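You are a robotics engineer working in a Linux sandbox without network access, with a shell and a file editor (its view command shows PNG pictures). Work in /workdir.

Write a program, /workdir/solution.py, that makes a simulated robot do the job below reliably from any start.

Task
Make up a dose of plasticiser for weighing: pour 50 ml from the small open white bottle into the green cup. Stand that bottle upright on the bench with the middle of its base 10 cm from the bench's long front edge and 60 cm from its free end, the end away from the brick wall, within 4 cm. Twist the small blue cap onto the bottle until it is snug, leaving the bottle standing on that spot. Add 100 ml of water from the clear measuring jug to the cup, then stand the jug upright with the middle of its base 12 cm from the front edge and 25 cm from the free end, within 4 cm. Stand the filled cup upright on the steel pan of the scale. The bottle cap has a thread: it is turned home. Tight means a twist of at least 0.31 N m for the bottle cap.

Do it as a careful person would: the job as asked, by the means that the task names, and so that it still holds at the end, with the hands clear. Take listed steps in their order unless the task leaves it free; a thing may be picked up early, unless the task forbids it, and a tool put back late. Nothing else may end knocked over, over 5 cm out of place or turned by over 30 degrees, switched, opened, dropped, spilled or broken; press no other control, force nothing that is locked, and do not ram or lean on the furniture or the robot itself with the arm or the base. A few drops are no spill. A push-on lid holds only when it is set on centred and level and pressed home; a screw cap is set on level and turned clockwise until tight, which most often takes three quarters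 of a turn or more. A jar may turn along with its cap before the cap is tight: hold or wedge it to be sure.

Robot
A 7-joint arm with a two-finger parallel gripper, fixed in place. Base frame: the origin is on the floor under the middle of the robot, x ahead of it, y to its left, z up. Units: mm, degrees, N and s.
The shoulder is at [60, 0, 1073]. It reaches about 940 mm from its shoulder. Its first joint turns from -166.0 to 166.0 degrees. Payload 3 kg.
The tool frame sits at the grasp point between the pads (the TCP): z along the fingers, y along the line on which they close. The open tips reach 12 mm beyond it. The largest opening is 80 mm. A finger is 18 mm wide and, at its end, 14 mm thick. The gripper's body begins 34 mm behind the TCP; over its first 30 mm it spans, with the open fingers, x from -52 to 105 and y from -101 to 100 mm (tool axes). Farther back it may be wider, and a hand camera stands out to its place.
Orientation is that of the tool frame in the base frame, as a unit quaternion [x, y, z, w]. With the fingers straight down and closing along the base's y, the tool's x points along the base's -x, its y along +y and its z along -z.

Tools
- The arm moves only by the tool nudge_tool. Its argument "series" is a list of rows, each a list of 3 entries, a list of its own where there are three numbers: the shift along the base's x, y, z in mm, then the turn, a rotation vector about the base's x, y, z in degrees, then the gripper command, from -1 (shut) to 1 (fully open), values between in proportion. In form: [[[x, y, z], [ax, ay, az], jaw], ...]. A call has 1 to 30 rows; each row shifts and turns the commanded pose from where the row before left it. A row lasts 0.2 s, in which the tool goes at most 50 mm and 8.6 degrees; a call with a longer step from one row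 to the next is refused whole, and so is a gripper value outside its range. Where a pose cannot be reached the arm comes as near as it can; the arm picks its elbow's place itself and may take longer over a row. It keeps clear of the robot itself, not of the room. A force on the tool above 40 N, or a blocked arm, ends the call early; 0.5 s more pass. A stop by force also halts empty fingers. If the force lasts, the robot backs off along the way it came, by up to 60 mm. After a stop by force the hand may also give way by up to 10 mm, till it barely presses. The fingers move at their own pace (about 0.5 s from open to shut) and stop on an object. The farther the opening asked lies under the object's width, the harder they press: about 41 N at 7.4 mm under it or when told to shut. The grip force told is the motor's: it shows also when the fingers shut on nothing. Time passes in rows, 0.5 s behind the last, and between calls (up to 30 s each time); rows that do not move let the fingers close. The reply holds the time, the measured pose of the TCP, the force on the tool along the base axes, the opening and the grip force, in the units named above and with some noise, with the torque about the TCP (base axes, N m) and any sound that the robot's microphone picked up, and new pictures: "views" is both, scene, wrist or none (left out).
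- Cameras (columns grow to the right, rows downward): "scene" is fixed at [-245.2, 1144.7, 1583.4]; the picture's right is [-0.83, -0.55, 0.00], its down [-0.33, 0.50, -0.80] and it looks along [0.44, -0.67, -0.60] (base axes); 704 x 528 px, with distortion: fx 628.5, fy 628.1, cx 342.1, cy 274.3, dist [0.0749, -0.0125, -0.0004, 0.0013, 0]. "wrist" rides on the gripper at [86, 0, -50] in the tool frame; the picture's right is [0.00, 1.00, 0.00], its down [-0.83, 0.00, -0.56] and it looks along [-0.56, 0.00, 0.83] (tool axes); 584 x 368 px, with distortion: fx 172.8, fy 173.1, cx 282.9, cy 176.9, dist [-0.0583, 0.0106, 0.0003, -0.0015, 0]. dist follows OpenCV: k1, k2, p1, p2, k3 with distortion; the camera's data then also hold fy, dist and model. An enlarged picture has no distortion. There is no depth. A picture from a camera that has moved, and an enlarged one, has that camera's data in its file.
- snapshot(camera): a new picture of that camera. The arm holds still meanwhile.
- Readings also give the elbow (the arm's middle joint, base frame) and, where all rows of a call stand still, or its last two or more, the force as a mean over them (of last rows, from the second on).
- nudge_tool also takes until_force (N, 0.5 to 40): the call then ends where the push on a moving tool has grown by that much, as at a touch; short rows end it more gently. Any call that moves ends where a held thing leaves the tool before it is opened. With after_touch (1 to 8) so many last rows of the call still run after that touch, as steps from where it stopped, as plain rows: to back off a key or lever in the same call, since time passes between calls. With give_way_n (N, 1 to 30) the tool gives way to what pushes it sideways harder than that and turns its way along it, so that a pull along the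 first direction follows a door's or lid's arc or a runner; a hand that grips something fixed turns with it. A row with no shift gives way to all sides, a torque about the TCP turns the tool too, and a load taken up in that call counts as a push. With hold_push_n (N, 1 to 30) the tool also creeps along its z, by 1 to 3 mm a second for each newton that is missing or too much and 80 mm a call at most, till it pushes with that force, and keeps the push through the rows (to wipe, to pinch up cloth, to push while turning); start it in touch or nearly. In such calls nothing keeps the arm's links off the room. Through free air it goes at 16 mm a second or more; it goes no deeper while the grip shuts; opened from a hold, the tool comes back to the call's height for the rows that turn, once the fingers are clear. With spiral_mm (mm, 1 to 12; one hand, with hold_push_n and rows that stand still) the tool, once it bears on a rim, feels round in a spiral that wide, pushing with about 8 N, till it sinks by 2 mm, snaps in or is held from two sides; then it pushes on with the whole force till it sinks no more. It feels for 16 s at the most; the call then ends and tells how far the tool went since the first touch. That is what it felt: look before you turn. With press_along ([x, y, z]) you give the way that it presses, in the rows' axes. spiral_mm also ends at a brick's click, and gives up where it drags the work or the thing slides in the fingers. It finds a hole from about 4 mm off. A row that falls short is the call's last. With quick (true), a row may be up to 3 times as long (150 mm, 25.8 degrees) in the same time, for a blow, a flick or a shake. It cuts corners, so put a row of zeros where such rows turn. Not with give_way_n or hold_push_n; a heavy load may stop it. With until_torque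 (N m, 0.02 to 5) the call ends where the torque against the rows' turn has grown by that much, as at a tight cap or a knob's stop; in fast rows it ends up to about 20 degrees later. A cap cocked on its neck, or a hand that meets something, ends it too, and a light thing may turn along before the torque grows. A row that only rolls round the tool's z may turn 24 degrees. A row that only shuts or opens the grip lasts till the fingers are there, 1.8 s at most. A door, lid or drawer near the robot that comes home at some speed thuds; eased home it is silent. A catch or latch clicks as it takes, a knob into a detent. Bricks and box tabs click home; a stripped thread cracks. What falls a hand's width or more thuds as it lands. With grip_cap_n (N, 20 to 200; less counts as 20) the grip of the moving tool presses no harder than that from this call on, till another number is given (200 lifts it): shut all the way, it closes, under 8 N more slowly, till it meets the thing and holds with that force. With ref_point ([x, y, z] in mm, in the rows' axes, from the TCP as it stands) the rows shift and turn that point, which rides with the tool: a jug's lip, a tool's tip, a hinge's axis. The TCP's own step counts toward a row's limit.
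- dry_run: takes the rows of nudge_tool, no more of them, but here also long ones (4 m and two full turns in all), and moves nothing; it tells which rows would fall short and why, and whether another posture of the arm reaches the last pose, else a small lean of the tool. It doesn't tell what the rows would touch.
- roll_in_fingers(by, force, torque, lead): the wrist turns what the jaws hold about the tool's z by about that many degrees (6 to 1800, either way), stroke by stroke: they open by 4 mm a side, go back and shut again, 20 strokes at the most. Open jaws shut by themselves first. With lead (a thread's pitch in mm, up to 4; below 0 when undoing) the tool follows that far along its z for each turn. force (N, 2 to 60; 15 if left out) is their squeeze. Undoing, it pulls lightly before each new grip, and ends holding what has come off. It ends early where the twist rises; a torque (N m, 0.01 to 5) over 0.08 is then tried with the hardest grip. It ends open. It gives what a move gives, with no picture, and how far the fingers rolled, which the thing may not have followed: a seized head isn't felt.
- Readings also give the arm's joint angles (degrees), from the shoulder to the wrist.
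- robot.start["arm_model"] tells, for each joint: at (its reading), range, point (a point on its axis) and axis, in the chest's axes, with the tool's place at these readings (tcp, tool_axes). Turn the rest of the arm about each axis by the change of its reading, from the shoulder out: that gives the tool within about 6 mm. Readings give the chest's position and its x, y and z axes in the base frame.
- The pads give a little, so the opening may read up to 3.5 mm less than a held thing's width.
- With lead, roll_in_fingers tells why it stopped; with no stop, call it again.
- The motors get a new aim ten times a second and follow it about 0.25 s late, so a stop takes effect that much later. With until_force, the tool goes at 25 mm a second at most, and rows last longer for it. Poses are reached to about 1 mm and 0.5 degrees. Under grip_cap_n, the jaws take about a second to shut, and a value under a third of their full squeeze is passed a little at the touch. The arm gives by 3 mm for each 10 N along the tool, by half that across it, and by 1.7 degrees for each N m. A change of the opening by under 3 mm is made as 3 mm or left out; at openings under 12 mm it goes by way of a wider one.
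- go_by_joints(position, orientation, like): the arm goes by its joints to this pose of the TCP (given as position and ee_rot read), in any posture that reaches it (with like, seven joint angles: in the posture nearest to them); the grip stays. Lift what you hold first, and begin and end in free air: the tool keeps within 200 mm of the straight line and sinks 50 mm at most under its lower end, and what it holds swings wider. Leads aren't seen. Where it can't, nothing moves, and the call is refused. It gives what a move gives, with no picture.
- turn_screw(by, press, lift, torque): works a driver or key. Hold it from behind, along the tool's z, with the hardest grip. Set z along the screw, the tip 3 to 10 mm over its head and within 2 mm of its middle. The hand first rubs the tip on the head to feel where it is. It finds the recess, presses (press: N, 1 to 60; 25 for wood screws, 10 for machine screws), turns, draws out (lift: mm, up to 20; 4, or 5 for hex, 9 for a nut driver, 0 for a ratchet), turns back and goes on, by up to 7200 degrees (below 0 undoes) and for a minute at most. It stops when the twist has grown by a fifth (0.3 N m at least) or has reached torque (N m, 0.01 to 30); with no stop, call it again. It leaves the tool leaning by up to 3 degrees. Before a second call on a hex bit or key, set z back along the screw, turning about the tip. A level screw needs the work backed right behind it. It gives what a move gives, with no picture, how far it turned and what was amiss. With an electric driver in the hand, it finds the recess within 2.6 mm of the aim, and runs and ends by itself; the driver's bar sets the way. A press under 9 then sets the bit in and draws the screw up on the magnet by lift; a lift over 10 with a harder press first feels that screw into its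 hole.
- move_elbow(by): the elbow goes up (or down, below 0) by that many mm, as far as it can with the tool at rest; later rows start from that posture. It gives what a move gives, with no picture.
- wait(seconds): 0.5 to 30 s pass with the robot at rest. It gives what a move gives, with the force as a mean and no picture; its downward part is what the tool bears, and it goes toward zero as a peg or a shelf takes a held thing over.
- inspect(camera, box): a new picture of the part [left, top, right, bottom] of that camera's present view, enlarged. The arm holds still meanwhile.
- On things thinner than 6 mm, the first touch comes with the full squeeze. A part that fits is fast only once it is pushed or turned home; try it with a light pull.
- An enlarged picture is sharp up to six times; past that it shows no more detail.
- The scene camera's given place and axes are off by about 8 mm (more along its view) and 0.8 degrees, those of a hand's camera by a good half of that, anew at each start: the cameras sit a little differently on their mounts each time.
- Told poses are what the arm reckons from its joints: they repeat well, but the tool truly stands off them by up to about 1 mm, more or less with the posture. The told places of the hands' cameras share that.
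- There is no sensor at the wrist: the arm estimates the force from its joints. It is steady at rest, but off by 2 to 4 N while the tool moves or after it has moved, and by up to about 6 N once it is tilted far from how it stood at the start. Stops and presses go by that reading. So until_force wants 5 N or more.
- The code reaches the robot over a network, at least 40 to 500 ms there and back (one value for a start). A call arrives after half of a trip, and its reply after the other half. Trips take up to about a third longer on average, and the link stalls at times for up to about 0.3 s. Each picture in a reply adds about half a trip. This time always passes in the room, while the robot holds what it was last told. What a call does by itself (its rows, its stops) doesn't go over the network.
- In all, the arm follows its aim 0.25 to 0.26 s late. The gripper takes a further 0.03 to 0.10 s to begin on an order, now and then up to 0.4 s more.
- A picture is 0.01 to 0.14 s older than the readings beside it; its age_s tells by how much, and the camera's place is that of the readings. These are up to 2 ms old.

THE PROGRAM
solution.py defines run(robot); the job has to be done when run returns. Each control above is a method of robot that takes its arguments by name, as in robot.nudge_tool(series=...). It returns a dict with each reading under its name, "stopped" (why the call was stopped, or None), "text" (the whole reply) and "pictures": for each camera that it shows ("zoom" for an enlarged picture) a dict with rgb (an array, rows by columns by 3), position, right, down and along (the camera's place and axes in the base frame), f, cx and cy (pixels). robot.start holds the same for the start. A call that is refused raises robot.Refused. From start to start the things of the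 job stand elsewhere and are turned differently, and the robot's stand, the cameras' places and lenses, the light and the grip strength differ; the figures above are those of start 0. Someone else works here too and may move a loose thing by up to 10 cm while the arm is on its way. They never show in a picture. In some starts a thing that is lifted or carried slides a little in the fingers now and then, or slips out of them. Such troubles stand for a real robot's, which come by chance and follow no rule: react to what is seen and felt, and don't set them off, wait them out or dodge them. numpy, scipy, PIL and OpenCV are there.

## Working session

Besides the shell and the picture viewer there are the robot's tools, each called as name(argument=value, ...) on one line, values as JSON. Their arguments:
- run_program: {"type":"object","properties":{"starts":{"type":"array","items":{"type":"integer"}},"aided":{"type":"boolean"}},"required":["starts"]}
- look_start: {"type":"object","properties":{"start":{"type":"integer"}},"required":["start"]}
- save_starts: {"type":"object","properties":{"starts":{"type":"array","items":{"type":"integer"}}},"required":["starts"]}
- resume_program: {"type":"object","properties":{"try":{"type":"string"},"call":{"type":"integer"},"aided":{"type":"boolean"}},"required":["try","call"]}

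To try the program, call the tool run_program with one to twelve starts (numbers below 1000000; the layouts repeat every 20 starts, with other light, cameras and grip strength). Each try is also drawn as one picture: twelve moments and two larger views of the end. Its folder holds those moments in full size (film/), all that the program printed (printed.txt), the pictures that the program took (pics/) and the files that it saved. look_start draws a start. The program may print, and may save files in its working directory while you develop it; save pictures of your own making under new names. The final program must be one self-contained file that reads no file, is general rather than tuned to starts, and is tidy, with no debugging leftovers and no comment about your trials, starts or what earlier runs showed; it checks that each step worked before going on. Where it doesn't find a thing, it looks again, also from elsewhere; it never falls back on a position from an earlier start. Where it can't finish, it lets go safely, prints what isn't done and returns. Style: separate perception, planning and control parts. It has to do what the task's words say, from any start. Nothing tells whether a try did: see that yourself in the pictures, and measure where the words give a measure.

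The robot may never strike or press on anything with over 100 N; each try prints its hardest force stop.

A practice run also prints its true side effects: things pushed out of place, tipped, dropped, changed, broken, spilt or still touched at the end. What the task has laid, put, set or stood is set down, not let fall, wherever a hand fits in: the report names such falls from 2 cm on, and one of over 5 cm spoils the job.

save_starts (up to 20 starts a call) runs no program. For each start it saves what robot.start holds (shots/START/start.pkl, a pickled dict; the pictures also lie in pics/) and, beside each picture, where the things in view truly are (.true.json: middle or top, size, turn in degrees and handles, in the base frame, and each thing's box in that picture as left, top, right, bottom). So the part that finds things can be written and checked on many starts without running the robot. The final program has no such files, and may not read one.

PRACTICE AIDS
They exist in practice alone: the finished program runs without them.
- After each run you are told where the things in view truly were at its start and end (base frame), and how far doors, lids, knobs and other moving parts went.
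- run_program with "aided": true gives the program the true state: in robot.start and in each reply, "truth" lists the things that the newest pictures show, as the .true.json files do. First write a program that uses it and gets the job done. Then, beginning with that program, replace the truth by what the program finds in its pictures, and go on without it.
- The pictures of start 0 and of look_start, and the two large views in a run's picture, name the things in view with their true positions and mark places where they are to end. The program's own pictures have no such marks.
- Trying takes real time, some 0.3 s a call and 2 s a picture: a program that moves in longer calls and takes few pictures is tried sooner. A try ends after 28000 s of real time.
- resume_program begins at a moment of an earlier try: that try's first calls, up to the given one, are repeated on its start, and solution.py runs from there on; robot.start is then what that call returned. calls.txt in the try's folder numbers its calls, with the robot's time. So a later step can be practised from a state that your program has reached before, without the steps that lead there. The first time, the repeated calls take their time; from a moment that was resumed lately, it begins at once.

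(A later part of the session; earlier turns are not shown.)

View /tmp/sc0.png

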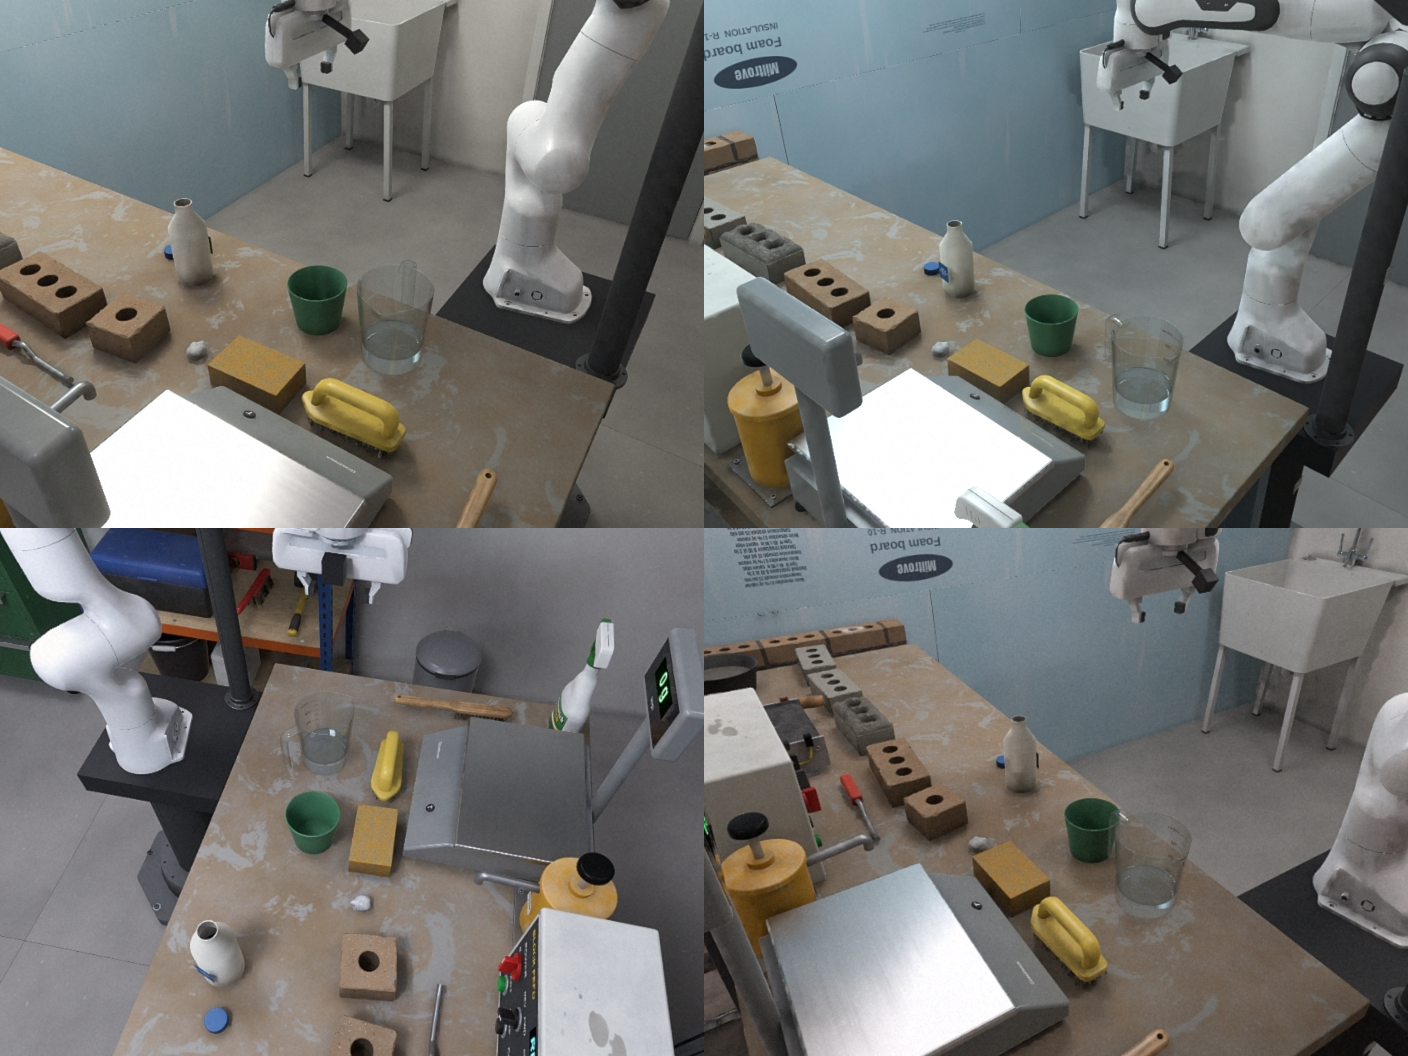

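View /tmp/wr0.png

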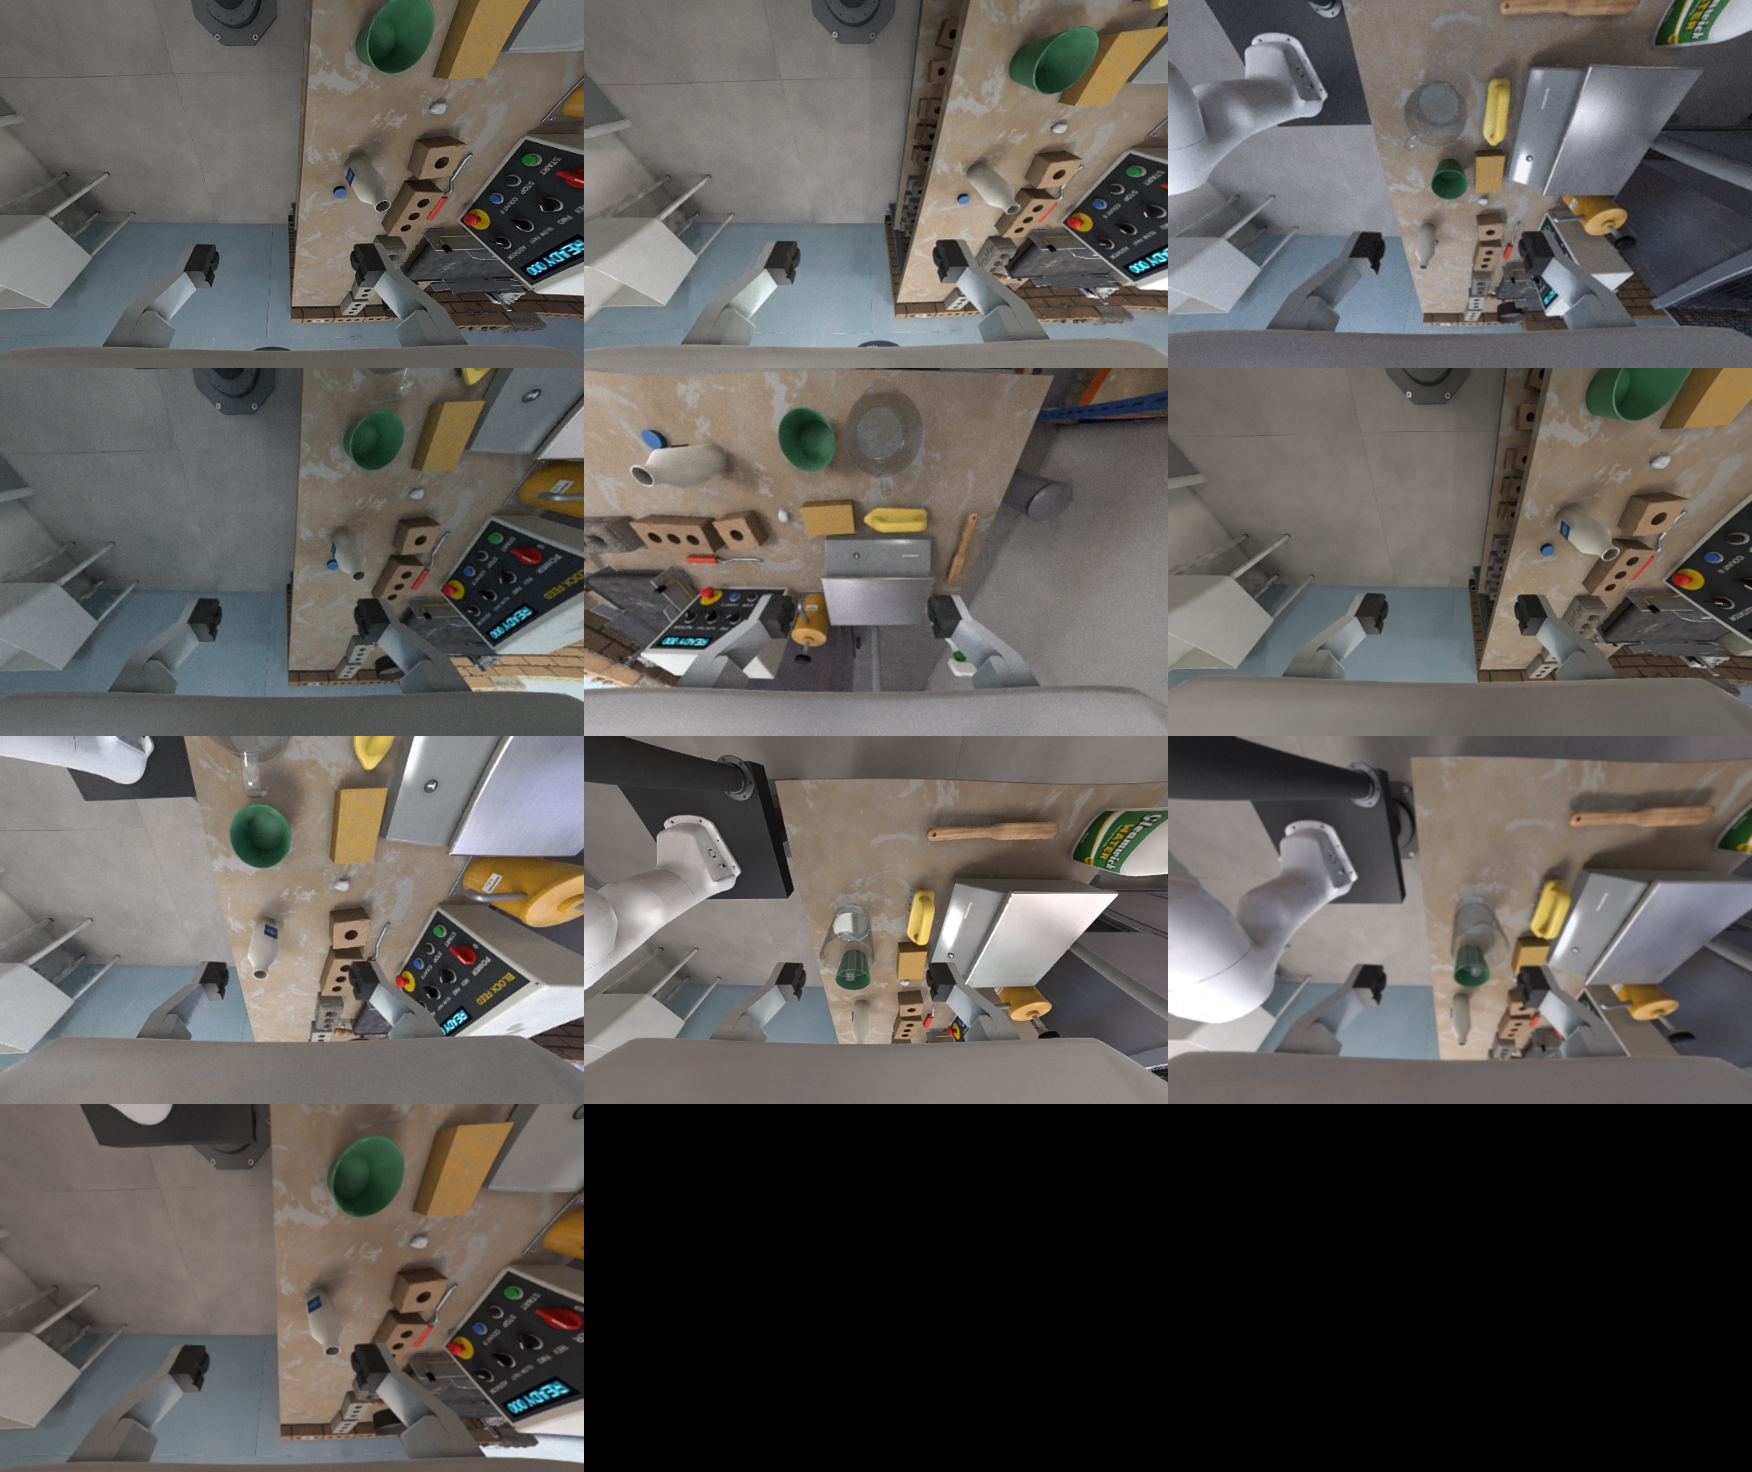

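View /tmp/sc4.png

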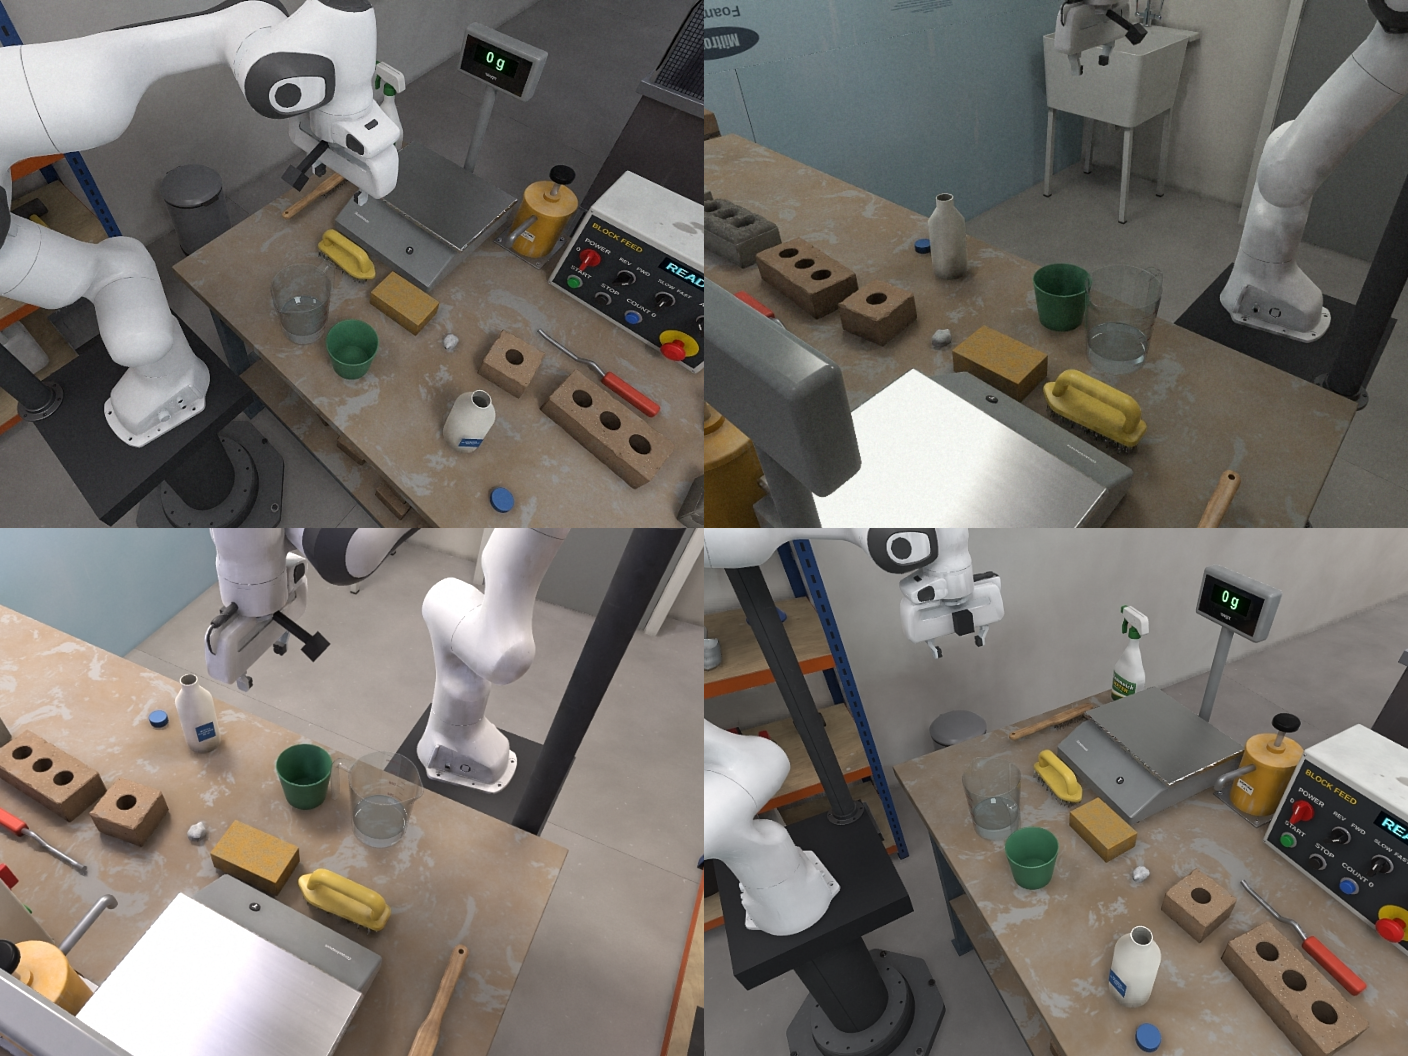

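View /tmp/sc8.png

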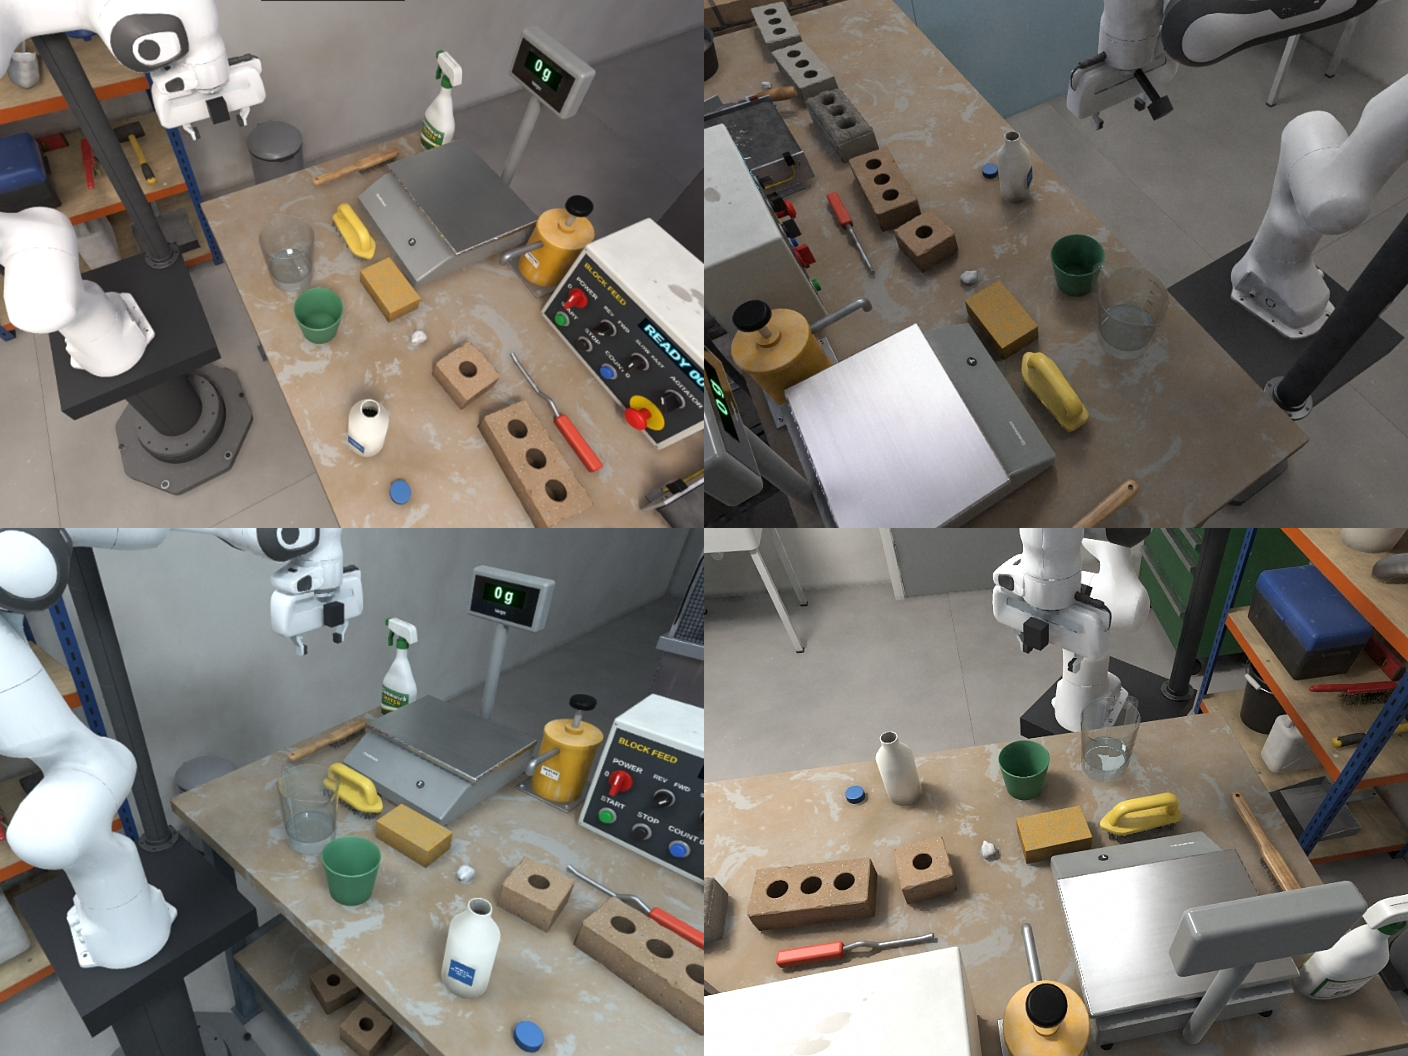

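View /tmp/sc12.png

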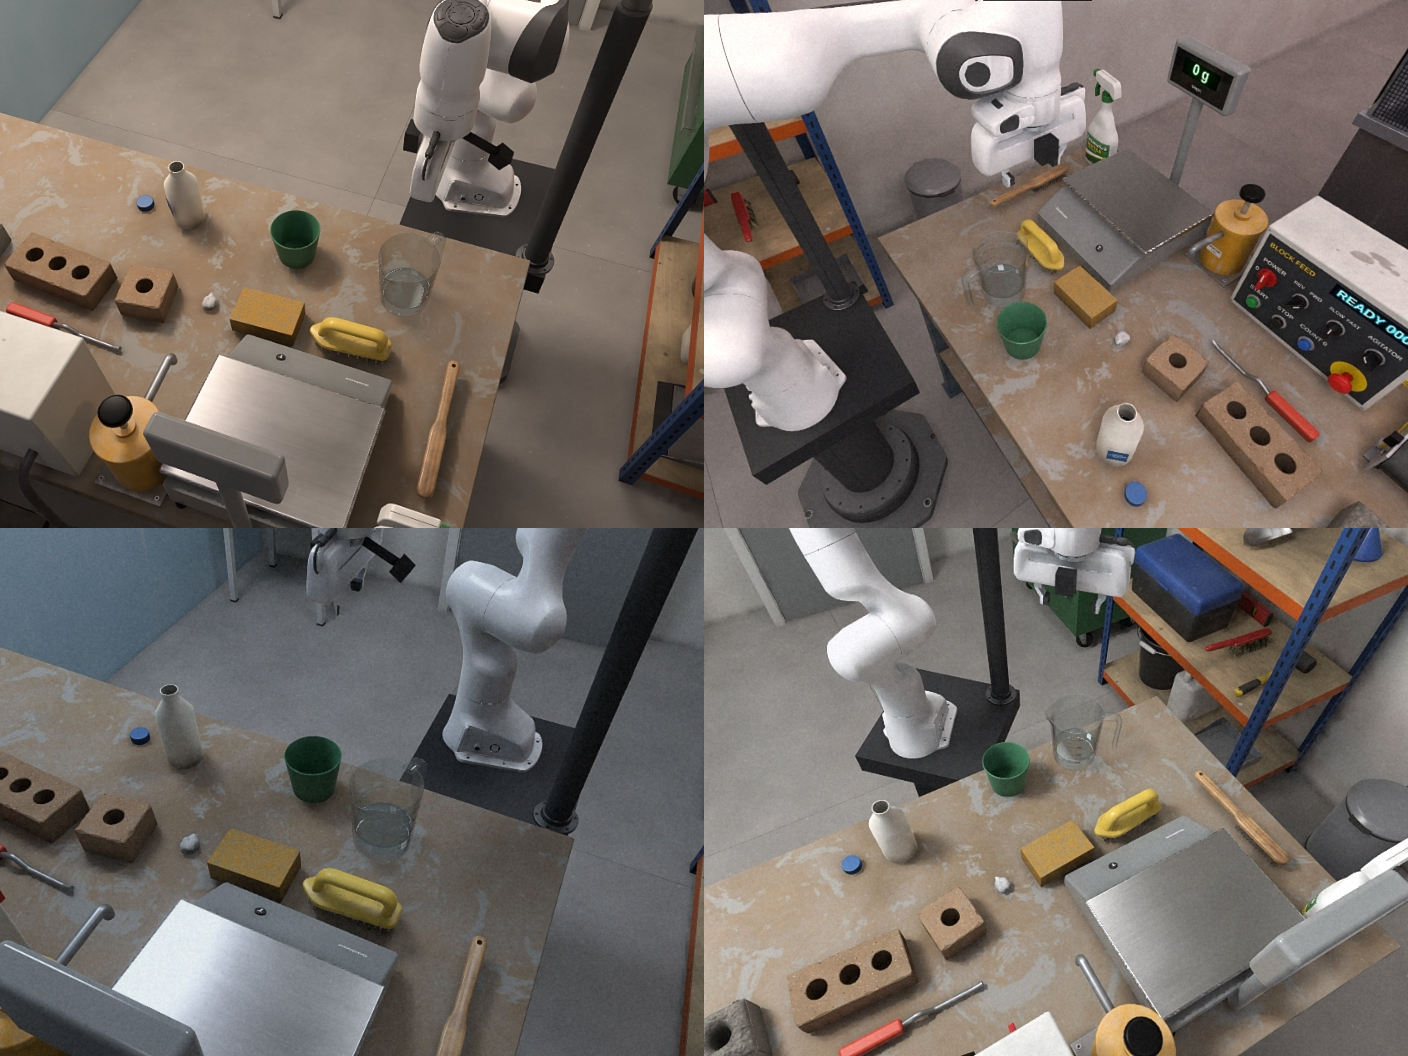

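View /tmp/sc16.png

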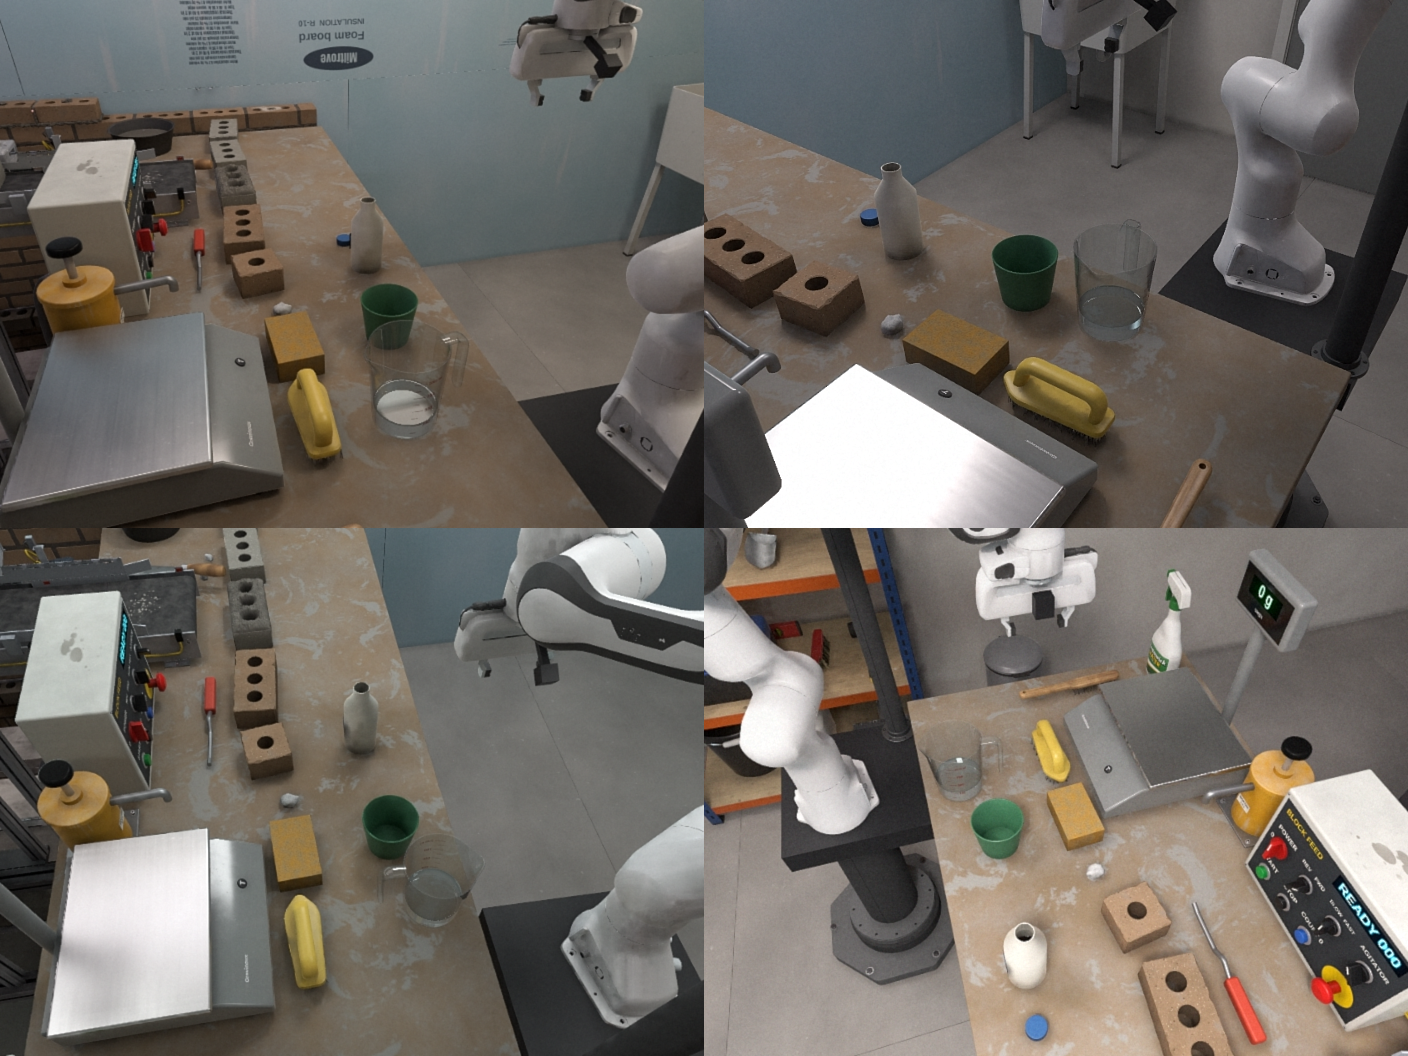

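```bash
mkdir -p /workdir/dev; cd /workdir; cat > dev/base.py <<'EOF'
import numpy as np, pickle
from scipy.spatial.transform import Rotation as Rot
def pose(r): return np.array(r['position'],float), Rot.from_quat(r['ee_rot']).as_matrix()
def frame(z,x):
    z=np.array(z,float); z/=np.linalg.norm(z); x=np.array(x,float); x=x-z*(x@z); x/=np.linalg.norm(x)
    return np.column_stack([x,np.cross(z,x),z])
def rv(v): return Rot.from_rotvec(np.radians(v)).as_matrix()
class Arm:
    def __init__(s,robot):
        s.r=robot; s.last=robot.start; s.jaw=1.0 if robot.start['finger_gap']>78 else -1.0
    @property
    def p(s): return pose(s.last)[0]
    @property
    def R(s): return pose(s.last)[1]
    def rows(s,rows,**k):
        s.last=s.r.nudge_tool(series=rows,**k)
        if s.last['stopped']: print('STOPPED',s.last['stopped'])
        return s.last
    def move(s,p=None,R=None,step=40,astep=7,**k):
        p=s.p if p is None else np.array(p,float); R=s.R if R is None else R
        d=p-s.p; w=np.degrees(Rot.from_matrix(R@s.R.T).as_rotvec())
        n=max(1,int(np.ceil(max(np.linalg.norm(d)/step,np.linalg.norm(w)/astep))))
        rows=[[(d/n).tolist(),(w/n).tolist(),s.jaw]]*n
        for i in range(0,n,30):
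            r=s.rows(rows[i:i+30],**k)
            if r['stopped']: break
        return r
    def grip(s,jaw,n=2,**k):
        s.jaw=jaw
        return s.rows([[[0,0,0],[0,0,0],jaw]]*n,**k)
def brief(r): return {k:r.get(k) for k in ('t','position','force','wrist_torque','finger_gap','gripper_force','joint angles')}
def thing(r,name):
    for t in r.get('truth',[]):
        if t['name']==name: return t
EOF
cat > solution.py <<'EOF'
import sys,os
sys.path.insert(0,'/workdir/dev')
from base import *
def run(robot):
    print(os.getcwd())
    print(robot.start['truth'])
    a=Arm(robot)
    D=frame([0,0,-1],[-1,0,0])
    r=a.move([620,440,1120],D,views='both'); print(r['text']); print(r['truth'])
    for s in (0.5,0.5,1,1,3,3,10,10):
        r=robot.wait(seconds=s); print(s,brief(r))
    print(r['text'])
    r=robot.inspect(camera='wrist',box=[200,40,390,200]); print(r['text']); print({k:(v if k!='rgb' else v.shape) for k,v in r['pictures']['zoom'].items()})
    r=robot.inspect(camera='scene',box=[140,180,260,300]); print({k:(v if k!='rgb' else v.shape) for k,v in r['pictures']['zoom'].items()})
    r=robot.inspect(camera='scene',box=[280,240,450,390])
    r=a.move([300,440,1120],D,views='wrist')
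    r=a.move([160,440,1120],D,views='wrist')
    r=robot.inspect(camera='wrist',box=[180,20,400,220])
    for i in range(4):
        a.move([160,440,1140]); r=a.move([160,440,1120]); print(brief(r)); print(brief(robot.wait(seconds=3)))
    for i in range(3):
        a.move([160,440,1100]); r=a.move([160,440,1120]); print(brief(r)); print(brief(robot.wait(seconds=3)))
    print(robot.dry_run(series=[[[0,0,0],[90,0,0],1]])['text'])
EOF
```

```text
(no output)
```

run_program(starts=[0], aided=true)

```text
start 0: the program ran to its end; ended at 78 s after 37 calls; force stops 0; side effects: none; picture: runs/002_start0/film.png
truly, at the start (base frame, mm): plasticiser bottle middle [561.0, 460.0, 932.0], turned -5.0 degrees; mixing cup middle [280.0, 440.0, 893.0], turned 0.0 degrees; front of the bench top [700.0, 440.0, 850.0], turned 0.0 degrees; measuring jug middle [128.0, 434.0, 922.0], turned -76.0 degrees; bench scale pan top [140.0, 880.0, 955.0], turned 0.0 degrees
truly, at the end (base frame, mm): plasticiser bottle middle [561.0, 460.0, 932.0], turned -5.0 degrees; mixing cup middle [280.0, 440.0, 893.0], turned 0.0 degrees; front of the bench top [700.0, 440.0, 850.0], turned 0.0 degrees; measuring jug middle [128.0, 434.0, 922.0], turned -76.0 degrees; bench scale pan top [140.0, 880.0, 955.0], turned 0.0 degrees; scrubbing brush middle [97.0, 620.0, 892.0], turned 2.0 degrees; masonry sponge middle [270.0, 620.0, 873.0]; bench scale tare button middle [200.0, 716.0, 914.0], slid to -0.0 (shut 0.0, open 2.0); mortar dropping middle [400.0, 620.0, 861.0], turned 100.0 degrees
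truly, parts that move: bench scale tare button slides from 0 (shut) to 2 (open) mm: -0 at the start, -0 to -0 on the way, -0 at the end
, 0.01], 'finger_gap': 80.1, 'gripper_force': 0.0, 'joint angles': [53.7, -20.2, 21.2, 131.2, 7.7, 67.9, 70.7]}
{'t': 52.6, 'position': [160.4, 440.1, 1120.4], 'force': [-1.4, 1.7, 1.4], 'wrist_torque': [-0.19, -0.14, 0.03], 'finger_gap': 80.1, 'gripper_force': 0.1, 'joint angles': [53.7, -20.1, 21.2, 131.1, 7.7, 67.9, 70.8]}
{'t': 54.2, 'position': [159.7, 440.4, 1119.1], 'force': [-0.4, 1.3, 1.9], 'wrist_torque': [-0.17, 0.1, 0.04], 'finger_gap': 80.1, 'gripper_force': 0.0, 'joint angles': [53.4, -20.1, 21.5, 131.2, 7.8, 67.7, 70.8]}
{'t': 57.8, 'position': [159.3, 440.2, 1118.8], 'force': [0.0, 1.4, 1.7], 'wrist_torque': [-0.13, 0.1, 0.1], 'finger_gap': 80.1, 'gripper_force': 0.0, 'joint angles': [53.5, -20.1, 21.5, 131.3, 7.8, 67.7, 70.8]}
{'t': 59.3, 'position': [161.3, 440.0, 1120.6], 'force': [0.0, 0.8, 2.6], 'wrist_torque': [0.06, 0.07, -0.02], 'finger_gap': 80.1, 'gripper_force': 0.1, 'joint angles': [53.1, -20.1, 21.6, 131.1, 7.9, 67.9, 70.5]}
{'t': 62.9, 'position': [161.3, 440.0, 1120.6], 'force': [0.1, 1.0, 2.3], 'wrist_torque': [0.04, 0.07, -0.01], 'finger_gap': 80.1, 'gripper_force': 0.1, 'joint angles': [53.1, -20.2, 21.6, 131.1, 7.9, 67.9, 70.5]}
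{'t': 64.5, 'position': [159.6, 440.7, 1119.9], 'force': [-1.2, 1.7, -0.3], 'wrist_torque': [-0.1, -0.17, -0.18], 'finger_gap': 80.1, 'gripper_force': 0.0, 'joint angles': [52.9, -20.1, 22.0, 131.1, 8.0, 67.8, 70.6]}
{'t': 68.1, 'position': [159.7, 440.2, 1119.9], 'force': [-1.2, 1.2, 0.0], 'wrist_torque': [-0.02, -0.14, -0.21], 'finger_gap': 80.1, 'gripper_force': 0.1, 'joint angles': [52.9, -20.2, 22.0, 131.1, 8.0, 67.8, 70.6]}
{'t': 69.7, 'position': [160.0, 439.4, 1119.9], 'force': [0.5, 0.7, 1.9], 'wrist_torque': [-0.01, 0.06, -0.09], 'finger_gap': 80.1, 'gripper_force': 0.1, 'joint angles': [52.6, -20.4, 22.2, 131.3, 8.1, 67.8, 70.4]}
{'t': 73.2, 'position': [159.9, 439.4, 1119.7], 'force': [0.4, 0.7, 2.1], 'wrist_torque': [-0.01, 0.05, -0.09], 'finger_gap': 80.1, 'gripper_force': 0.1, 'joint angles': [52.6, -20.3, 22.2, 131.3, 8.1, 67.8, 70.4]}
{'t': 74.8, 'position': [159.7, 440.0, 1119.8], 'force': [-1.1, 1.4, 0.6], 'wrist_torque': [-0.1, -0.1, -0.05], 'finger_gap': 80.1, 'gripper_force': 0.1, 'joint angles': [52.4, -20.3, 22.4, 131.3, 8.2, 67.8, 70.4]}
{'t': 78.4, 'position': [159.6, 440.0, 1119.6], 'force': [-1.1, 1.4, 0.8], 'wrist_torque': [-0.09, -0.11, -0.06], 'finger_gap': 80.1, 'gripper_force': 0.2, 'joint angles': [52.4, -20.3, 22.5, 131.3, 8.2, 67.8, 70.4]}
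every row is in reach
```

```bash
cd /workdir; ls -R runs/002_start0 | head -50; head -c 7000 runs/002_start0/printed.txt; head -5 runs/002_start0/calls.txt
```

```text
runs/002_start0:
calls.txt
film
film.png
pics
printed.txt
solution.py

runs/002_start0/film:
00_0s.png
01_3s.png
02_8s.png
03_26s.png
04_37s.png
05_42s.png
06_48s.png
07_53s.png
08_59s.png
09_69s.png
10_74s.png
11_78s.png

runs/002_start0/pics:
000_scene.json
000_scene.png
000_wrist.json
000_wrist.png
001_scene.json
001_scene.png
001_wrist.json
001_wrist.png
014_zoom.json
014_zoom.png
015_zoom.json
015_zoom.png
016_zoom.json
016_zoom.png
017_wrist.json
017_wrist.png
018_wrist.json
018_wrist.png
019_zoom.json
019_zoom.png
/workdir/runs/002_start0
[{'name': 'plasticiser bottle', 'centre': [561.0, 460.0, 932.0], 'size': [70.0, 70.0, 165.0], 'yaw': -5.0, 'tilt': 0, 'foot_top_z': [850.0, 1015.0]}, {'name': 'mixing cup', 'centre': [280.0, 440.0, 893.0], 'size': [104.0, 101.0, 85.0], 'yaw': 0.0, 'tilt': 0, 'foot_top_z': [850.0, 935.0]}, {'name': 'front of the bench', 'top': [700.0, 440.0, 850.0], 'size': [1680.0, 220.0], 'yaw': 0.0}, {'name': 'measuring jug', 'centre': [128.0, 434.0, 922.0], 'size': [173.0, 120.0, 145.0], 'yaw': -76.0, 'tilt': 0, 'foot_top_z': [850.0, 995.0], 'handles': [[148.0, 356.0, 930.0]]}, {'name': 'bench scale pan', 'top': [140.0, 880.0, 955.0], 'size': [296.0, 220.0], 'yaw': 0.0}]
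t: 2.9
position: [619.6, 440.2, 1121.0]
ee_rot: [0.0, 1.0, 0.0, 0.0]
force: [-1.9, 0.0, 0.6]
wrist_torque: [-0.05, -0.2, 0.02]
finger_gap: 80.1
gripper_force: 0.0
joint angles: [35.4, 30.7, 4.0, 67.8, -2.1, 81.6, 39.2]
elbow: [246.0, 138.9, 1302.9]
joints allow a turn about the tool's z of: [80.0, -260.0]
chest position: [0.1, 0.1, 1072.7]
chest axes: [[1.0, 0.0, 0.0], [0.0, 1.0, 0.0], [0.0, 0.0, 1.0]]
[{'name': 'plasticiser bottle', 'centre': [561.0, 460.0, 932.0], 'size': [70.0, 70.0, 165.0], 'yaw': -5.0, 'tilt': 0, 'foot_top_z': [850.0, 1015.0]}, {'name': 'mixing cup', 'centre': [280.0, 440.0, 893.0], 'size': [104.0, 101.0, 85.0], 'yaw': 0.0, 'tilt': 0, 'foot_top_z': [850.0, 935.0]}, {'name': 'front of the bench', 'top': [700.0, 440.0, 850.0], 'size': [1680.0, 220.0], 'yaw': 0.0}, {'name': 'measuring jug', 'centre': [128.0, 434.0, 922.0], 'size': [173.0, 120.0, 145.0], 'yaw': -76.0, 'tilt': 0, 'foot_top_z': [850.0, 995.0], 'handles': [[148.0, 356.0, 930.0]]}, {'name': 'bench scale pan', 'top': [140.0, 880.0, 955.0], 'size': [296.0, 220.0], 'yaw': 0.0}, {'name': 'bottle cap', 'centre': [650.0, 430.0, 858.0], 'size': [38.0, 37.0, 16.0], 'yaw': 0.0, 'tilt': 0, 'foot_top_z': [850.0, 866.0]}, {'name': 'half brick', 'centre': [520.0, 655.0, 878.0], 'size': [92.0, 92.0, 57.0], 'yaw': 8.0, 'tilt': 0, 'foot_top_z': [850.0, 907.0]}, {'name': 'face brick', 'centre': [710.0, 665.0, 878.0], 'size': [194.0, 92.0, 57.0], 'yaw': -4.0, 'tilt': 0, 'foot_top_z': [850.0, 907.0]}, {'name': 'mortar dropping', 'centre': [400.0, 620.0, 861.0], 'size': [39.0, 30.0, 23.0], 'yaw': 100.0, 'tilt': 0, 'foot_top_z': [850.0, 873.0]}, {'name': 'jointing iron', 'centre': [643.0, 775.0, 864.0], 'size': [254.0, 24.0, 31.0], 'yaw': 178.0, 'tilt': 0, 'foot_top_z': [848.0, 879.0]}]
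0.5 {'t': 4.1, 'position': [619.6, 440.2, 1121.1], 'force': [-1.8, 0.0, 0.6], 'wrist_torque': [-0.05, -0.19, 0.02], 'finger_gap': 80.1, 'gripper_force': 0.1, 'joint angles': [35.4, 30.7, 4.0, 67.8, -2.1, 81.6, 39.2]}
0.5 {'t': 5.2, 'position': [619.6, 440.2, 1121.1], 'force': [-1.8, 0.0, 0.6], 'wrist_torque': [-0.04, -0.19, 0.02], 'finger_gap': 80.1, 'gripper_force': 0.1, 'joint angles': [35.4, 30.7, 4.0, 67.8, -2.1, 81.6, 39.2]}
1 {'t': 6.8, 'position': [619.6, 440.2, 1121.1], 'force': [-1.8, 0.0, 0.6], 'wrist_torque': [-0.05, -0.19, 0.02], 'finger_gap': 80.1, 'gripper_force': 0.2, 'joint angles': [35.4, 30.7, 4.0, 67.8, -2.1, 81.6, 39.2]}
1 {'t': 8.4, 'position': [619.6, 440.2, 1121.1], 'force': [-1.8, 0.0, 0.6], 'wrist_torque': [-0.05, -0.19, 0.02], 'finger_gap': 80.1, 'gripper_force': 0.0, 'joint angles': [35.4, 30.7, 4.0, 67.8, -2.1, 81.6, 39.2]}
3 {'t': 12.0, 'position': [619.6, 440.2, 1121.1], 'force': [-1.8, 0.0, 0.6], 'wrist_torque': [-0.05, -0.19, 0.02], 'finger_gap': 80.1, 'gripper_force': 0.0, 'joint angles': [35.4, 30.7, 4.0, 67.8, -2.1, 81.6, 39.2]}
3 {'t': 15.5, 'position': [619.6, 440.2, 1121.1], 'force': [-1.9, 0.1, 0.6], 'wrist_torque': [-0.06, -0.2, 0.02], 'finger_gap': 80.1, 'gripper_force': 0.1, 'joint angles': [35.4, 30.7, 4.0, 67.8, -2.1, 81.6, 39.2]}
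10 {'t': 26.1, 'position': [619.6, 440.2, 1121.1], 'force': [-1.9, 0.1, 0.6], 'wrist_torque': [-0.06, -0.2, 0.02], 'finger_gap': 80.1, 'gripper_force': 0.0, 'joint angles': [35.4, 30.7, 4.0, 67.8, -2.1, 81.6, 39.2]}
10 {'t': 36.7, 'position': [619.6, 440.2, 1121.1], 'force': [-1.9, 0.0, 0.5], 'wrist_torque': [-0.05, -0.19, 0.02], 'finger_gap': 80.1, 'gripper_force': 0.1, 'joint angles': [35.4, 30.7, 4.0, 67.8, -2.1, 81.6, 39.2]}
t: 36.7
position: [619.6, 440.2, 1121.1]
ee_rot: [0.0, 1.0, 0.0, 0.0]
force: [-1.9, 0.0, 0.5]
mean force: [-1.9, 0.06, 0.54]
wrist_torque: [-0.05, -0.19, 0.02]
finger_gap: 80.1
gripper_force: 0.1
joint angles: [35.4, 30.7, 4.0, 67.8, -2.1, 81.6, 39.2]
elbow: [246.0, 138.9, 1302.9]
chest position: [0.1, 0.1, 1072.7]
chest axes: [[1.0, 0.0, 0.0], [0.0, 1.0, 0.0], [0.0, 0.0, 1.0]]
2.21 times; it has an f, cx and cy of its own
{'position': array([ 532.9,  440.8, 1170.9]), 'right': array([1.0e-04, 1.0e+00, 1.3e-03]), 'down': array([ 0.8263, -0.0009,  0.5634]), 'along': array([ 0.5634,  0.001 , -0.8263]), 'f': 382.2, 'cx': 261.9, 'cy': 319.9, 'age_s': 0.051, 'rgb': (372, 584, 3)}
{'position': array([-245.2, 1144.7, 1583.4]), 'right': array([-0.8325, -0.5541,  0.    ]), 'down': array([-0.3303,  0.4962, -0.803 ]), 'along': array([ 0.4449, -0.6684, -0.596 ]), 'f': 2754.0, 'cx': 971.3, 'cy': 412.2, 'age_s': 0.068, 'rgb': (525, 704, 3)}
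{'t': 43.1, 'position': [159.2, 440.3, 1119.1], 'force': [0.9, 1.4, 2.0], 'wrist_torque': [-0.15, 0.09, 0.12], 'finger_gap': 80.1, 'gripper_force': 0.1, 'joint angles': [54.0, -20.0, 21.0, 131.3, 7.6, 67.7, 71.0]}
{'t': 46.7, 'position': [159.4, 440.2, 1119.3], 'force': [1.0, 1.5, 2.2], 'wrist_torque': [-0.15, 0.1, 0.12], 'finger_gap': 80.1, 'gripper_force': 0.0, 'joint angles': [54.0, -20.0, 21.0, 131.3, 7.6, 67.7, 70.9]}
{'t': 49.1, 'position': [160.3, 439.8, 1120.6], 'force': [-1.2, 1.9, 1.6], 'wrist_torque': [-0.17, -0.09, 0.01], 'finger_gap': 80.1, 'gripper_force': 0.0, 'joint angles': [53.7, -20.2, 21.2, 131.2, 7.7, 67.9, 70.7]}
{'t': 52.6, 'position': [160.4, 440.1, 1120.4], 'force': [-1.4, 1.7, 1.4], 'wrist_torque': [-0.19, -0.14, 0.03], 'finger_gap': 80.1, 'gripper_force': 0.1, 'joint angles': [53.7, -20.1, 21.2, 131.1, 7.7, 67.9, 70.8]}
{'t': 54.2, 'position': [159.7, 440.4, 1119.1], 'force': [-0.4, 1.3, 1.9], 'wrist_torque': [-0.17, 0.1, 0.04], 'finger_gap': 80.1, 'gripper_force': 0.0, 'joint angles': [53.4, -20.1, 21.5, 131.2, 7.8, 67.7, 70.8]}
{'t': 57.8, 'position': [159.3, 440.2, 1118.8], 'force': [0.0, 1.4, 1.7], 'wrist_torque': [-0.13, 0.1, 0.1], 'finger_gap': 80.1, 'gripper_force': 0.0, 'joint angles': [53.5, -20.1, 21.5, 131.3, 7.8, 67.7, 70.8]}
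{'t': 59.3, 'position': [161.3, 440.0, 1120.6], 'force': [0.0, 0.8, 2.6], 'wrist_torque': [0.06, 0.07, -0.02], 'finger_gap': 80.1, 'gripper_force': 0.1, 'joint angles': [53.1, -20.1, 21.6, 131.1, 7.9, 67.9, 70.5]}
{'t': 62.9, 'position': [161.3, 440.0, 1120.6], 'force': [0.1, 1.0, 2.3], 'wrist_torque': [0.04, 0.07, -0.01], 'finger_gap': 80.1, 'gripper_force': 0.1, 'joint angles': [53.1, -20.2, 21.6, 131.1, 7.9, 67.9, 70.5]}
{'t': 64.5, 'position': [159.6, 440.7, 1119.9], 'force': [-1.2, 1.7, -0.3], 'wrist_torque': [-0.1, -0.17, -0.18], 'finger_gap': 80.1, 'gripper_force': 1 2.9 s nudge_tool
2 4.1 s wait
3 5.2 s wait
4 6.8 s wait
5 8.4 s wait
```

```bash
cd /workdir; cat > dev/mont.py <<'EOF'
import sys
from PIL import Image, ImageDraw
def mont(files,out,cols=2,scale=1.0,label=True):
    ims=[Image.open(f).convert('RGB') if isinstance(f,str) else Image.fromarray(f) for f in files]
    w=max(i.width for i in ims); h=max(i.height for i in ims)
    w=int(w*scale);h=int(h*scale)
    rows=(len(ims)+cols-1)//cols
    M=Image.new('RGB',(w*cols,h*rows))
    for k,(f,i) in enumerate(zip(files,ims)):
        i=i.resize((int(i.width*scale),int(i.height*scale)),Image.LANCZOS)
        if label and isinstance(f,str): ImageDraw.Draw(i).text((3,3),'/'.join(f.split('/')[-3:]).replace('/pics',''),fill=(255,0,255))
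        M.paste(i,((k%cols)*w,(k//cols)*h))
    M.save(out)
if __name__=='__main__':
    mont(sys.argv[4:],sys.argv[1],int(sys.argv[2]),float(sys.argv[3]))
EOF
P=runs/002_start0/pics; python3 dev/mont.py /tmp/m.png 2 1 $P/001_wrist.png $P/014_zoom.png $P/015_zoom.png $P/016_zoom.png $P/017_wrist.png $P/019_zoom.png
```

```text
(no output)
```

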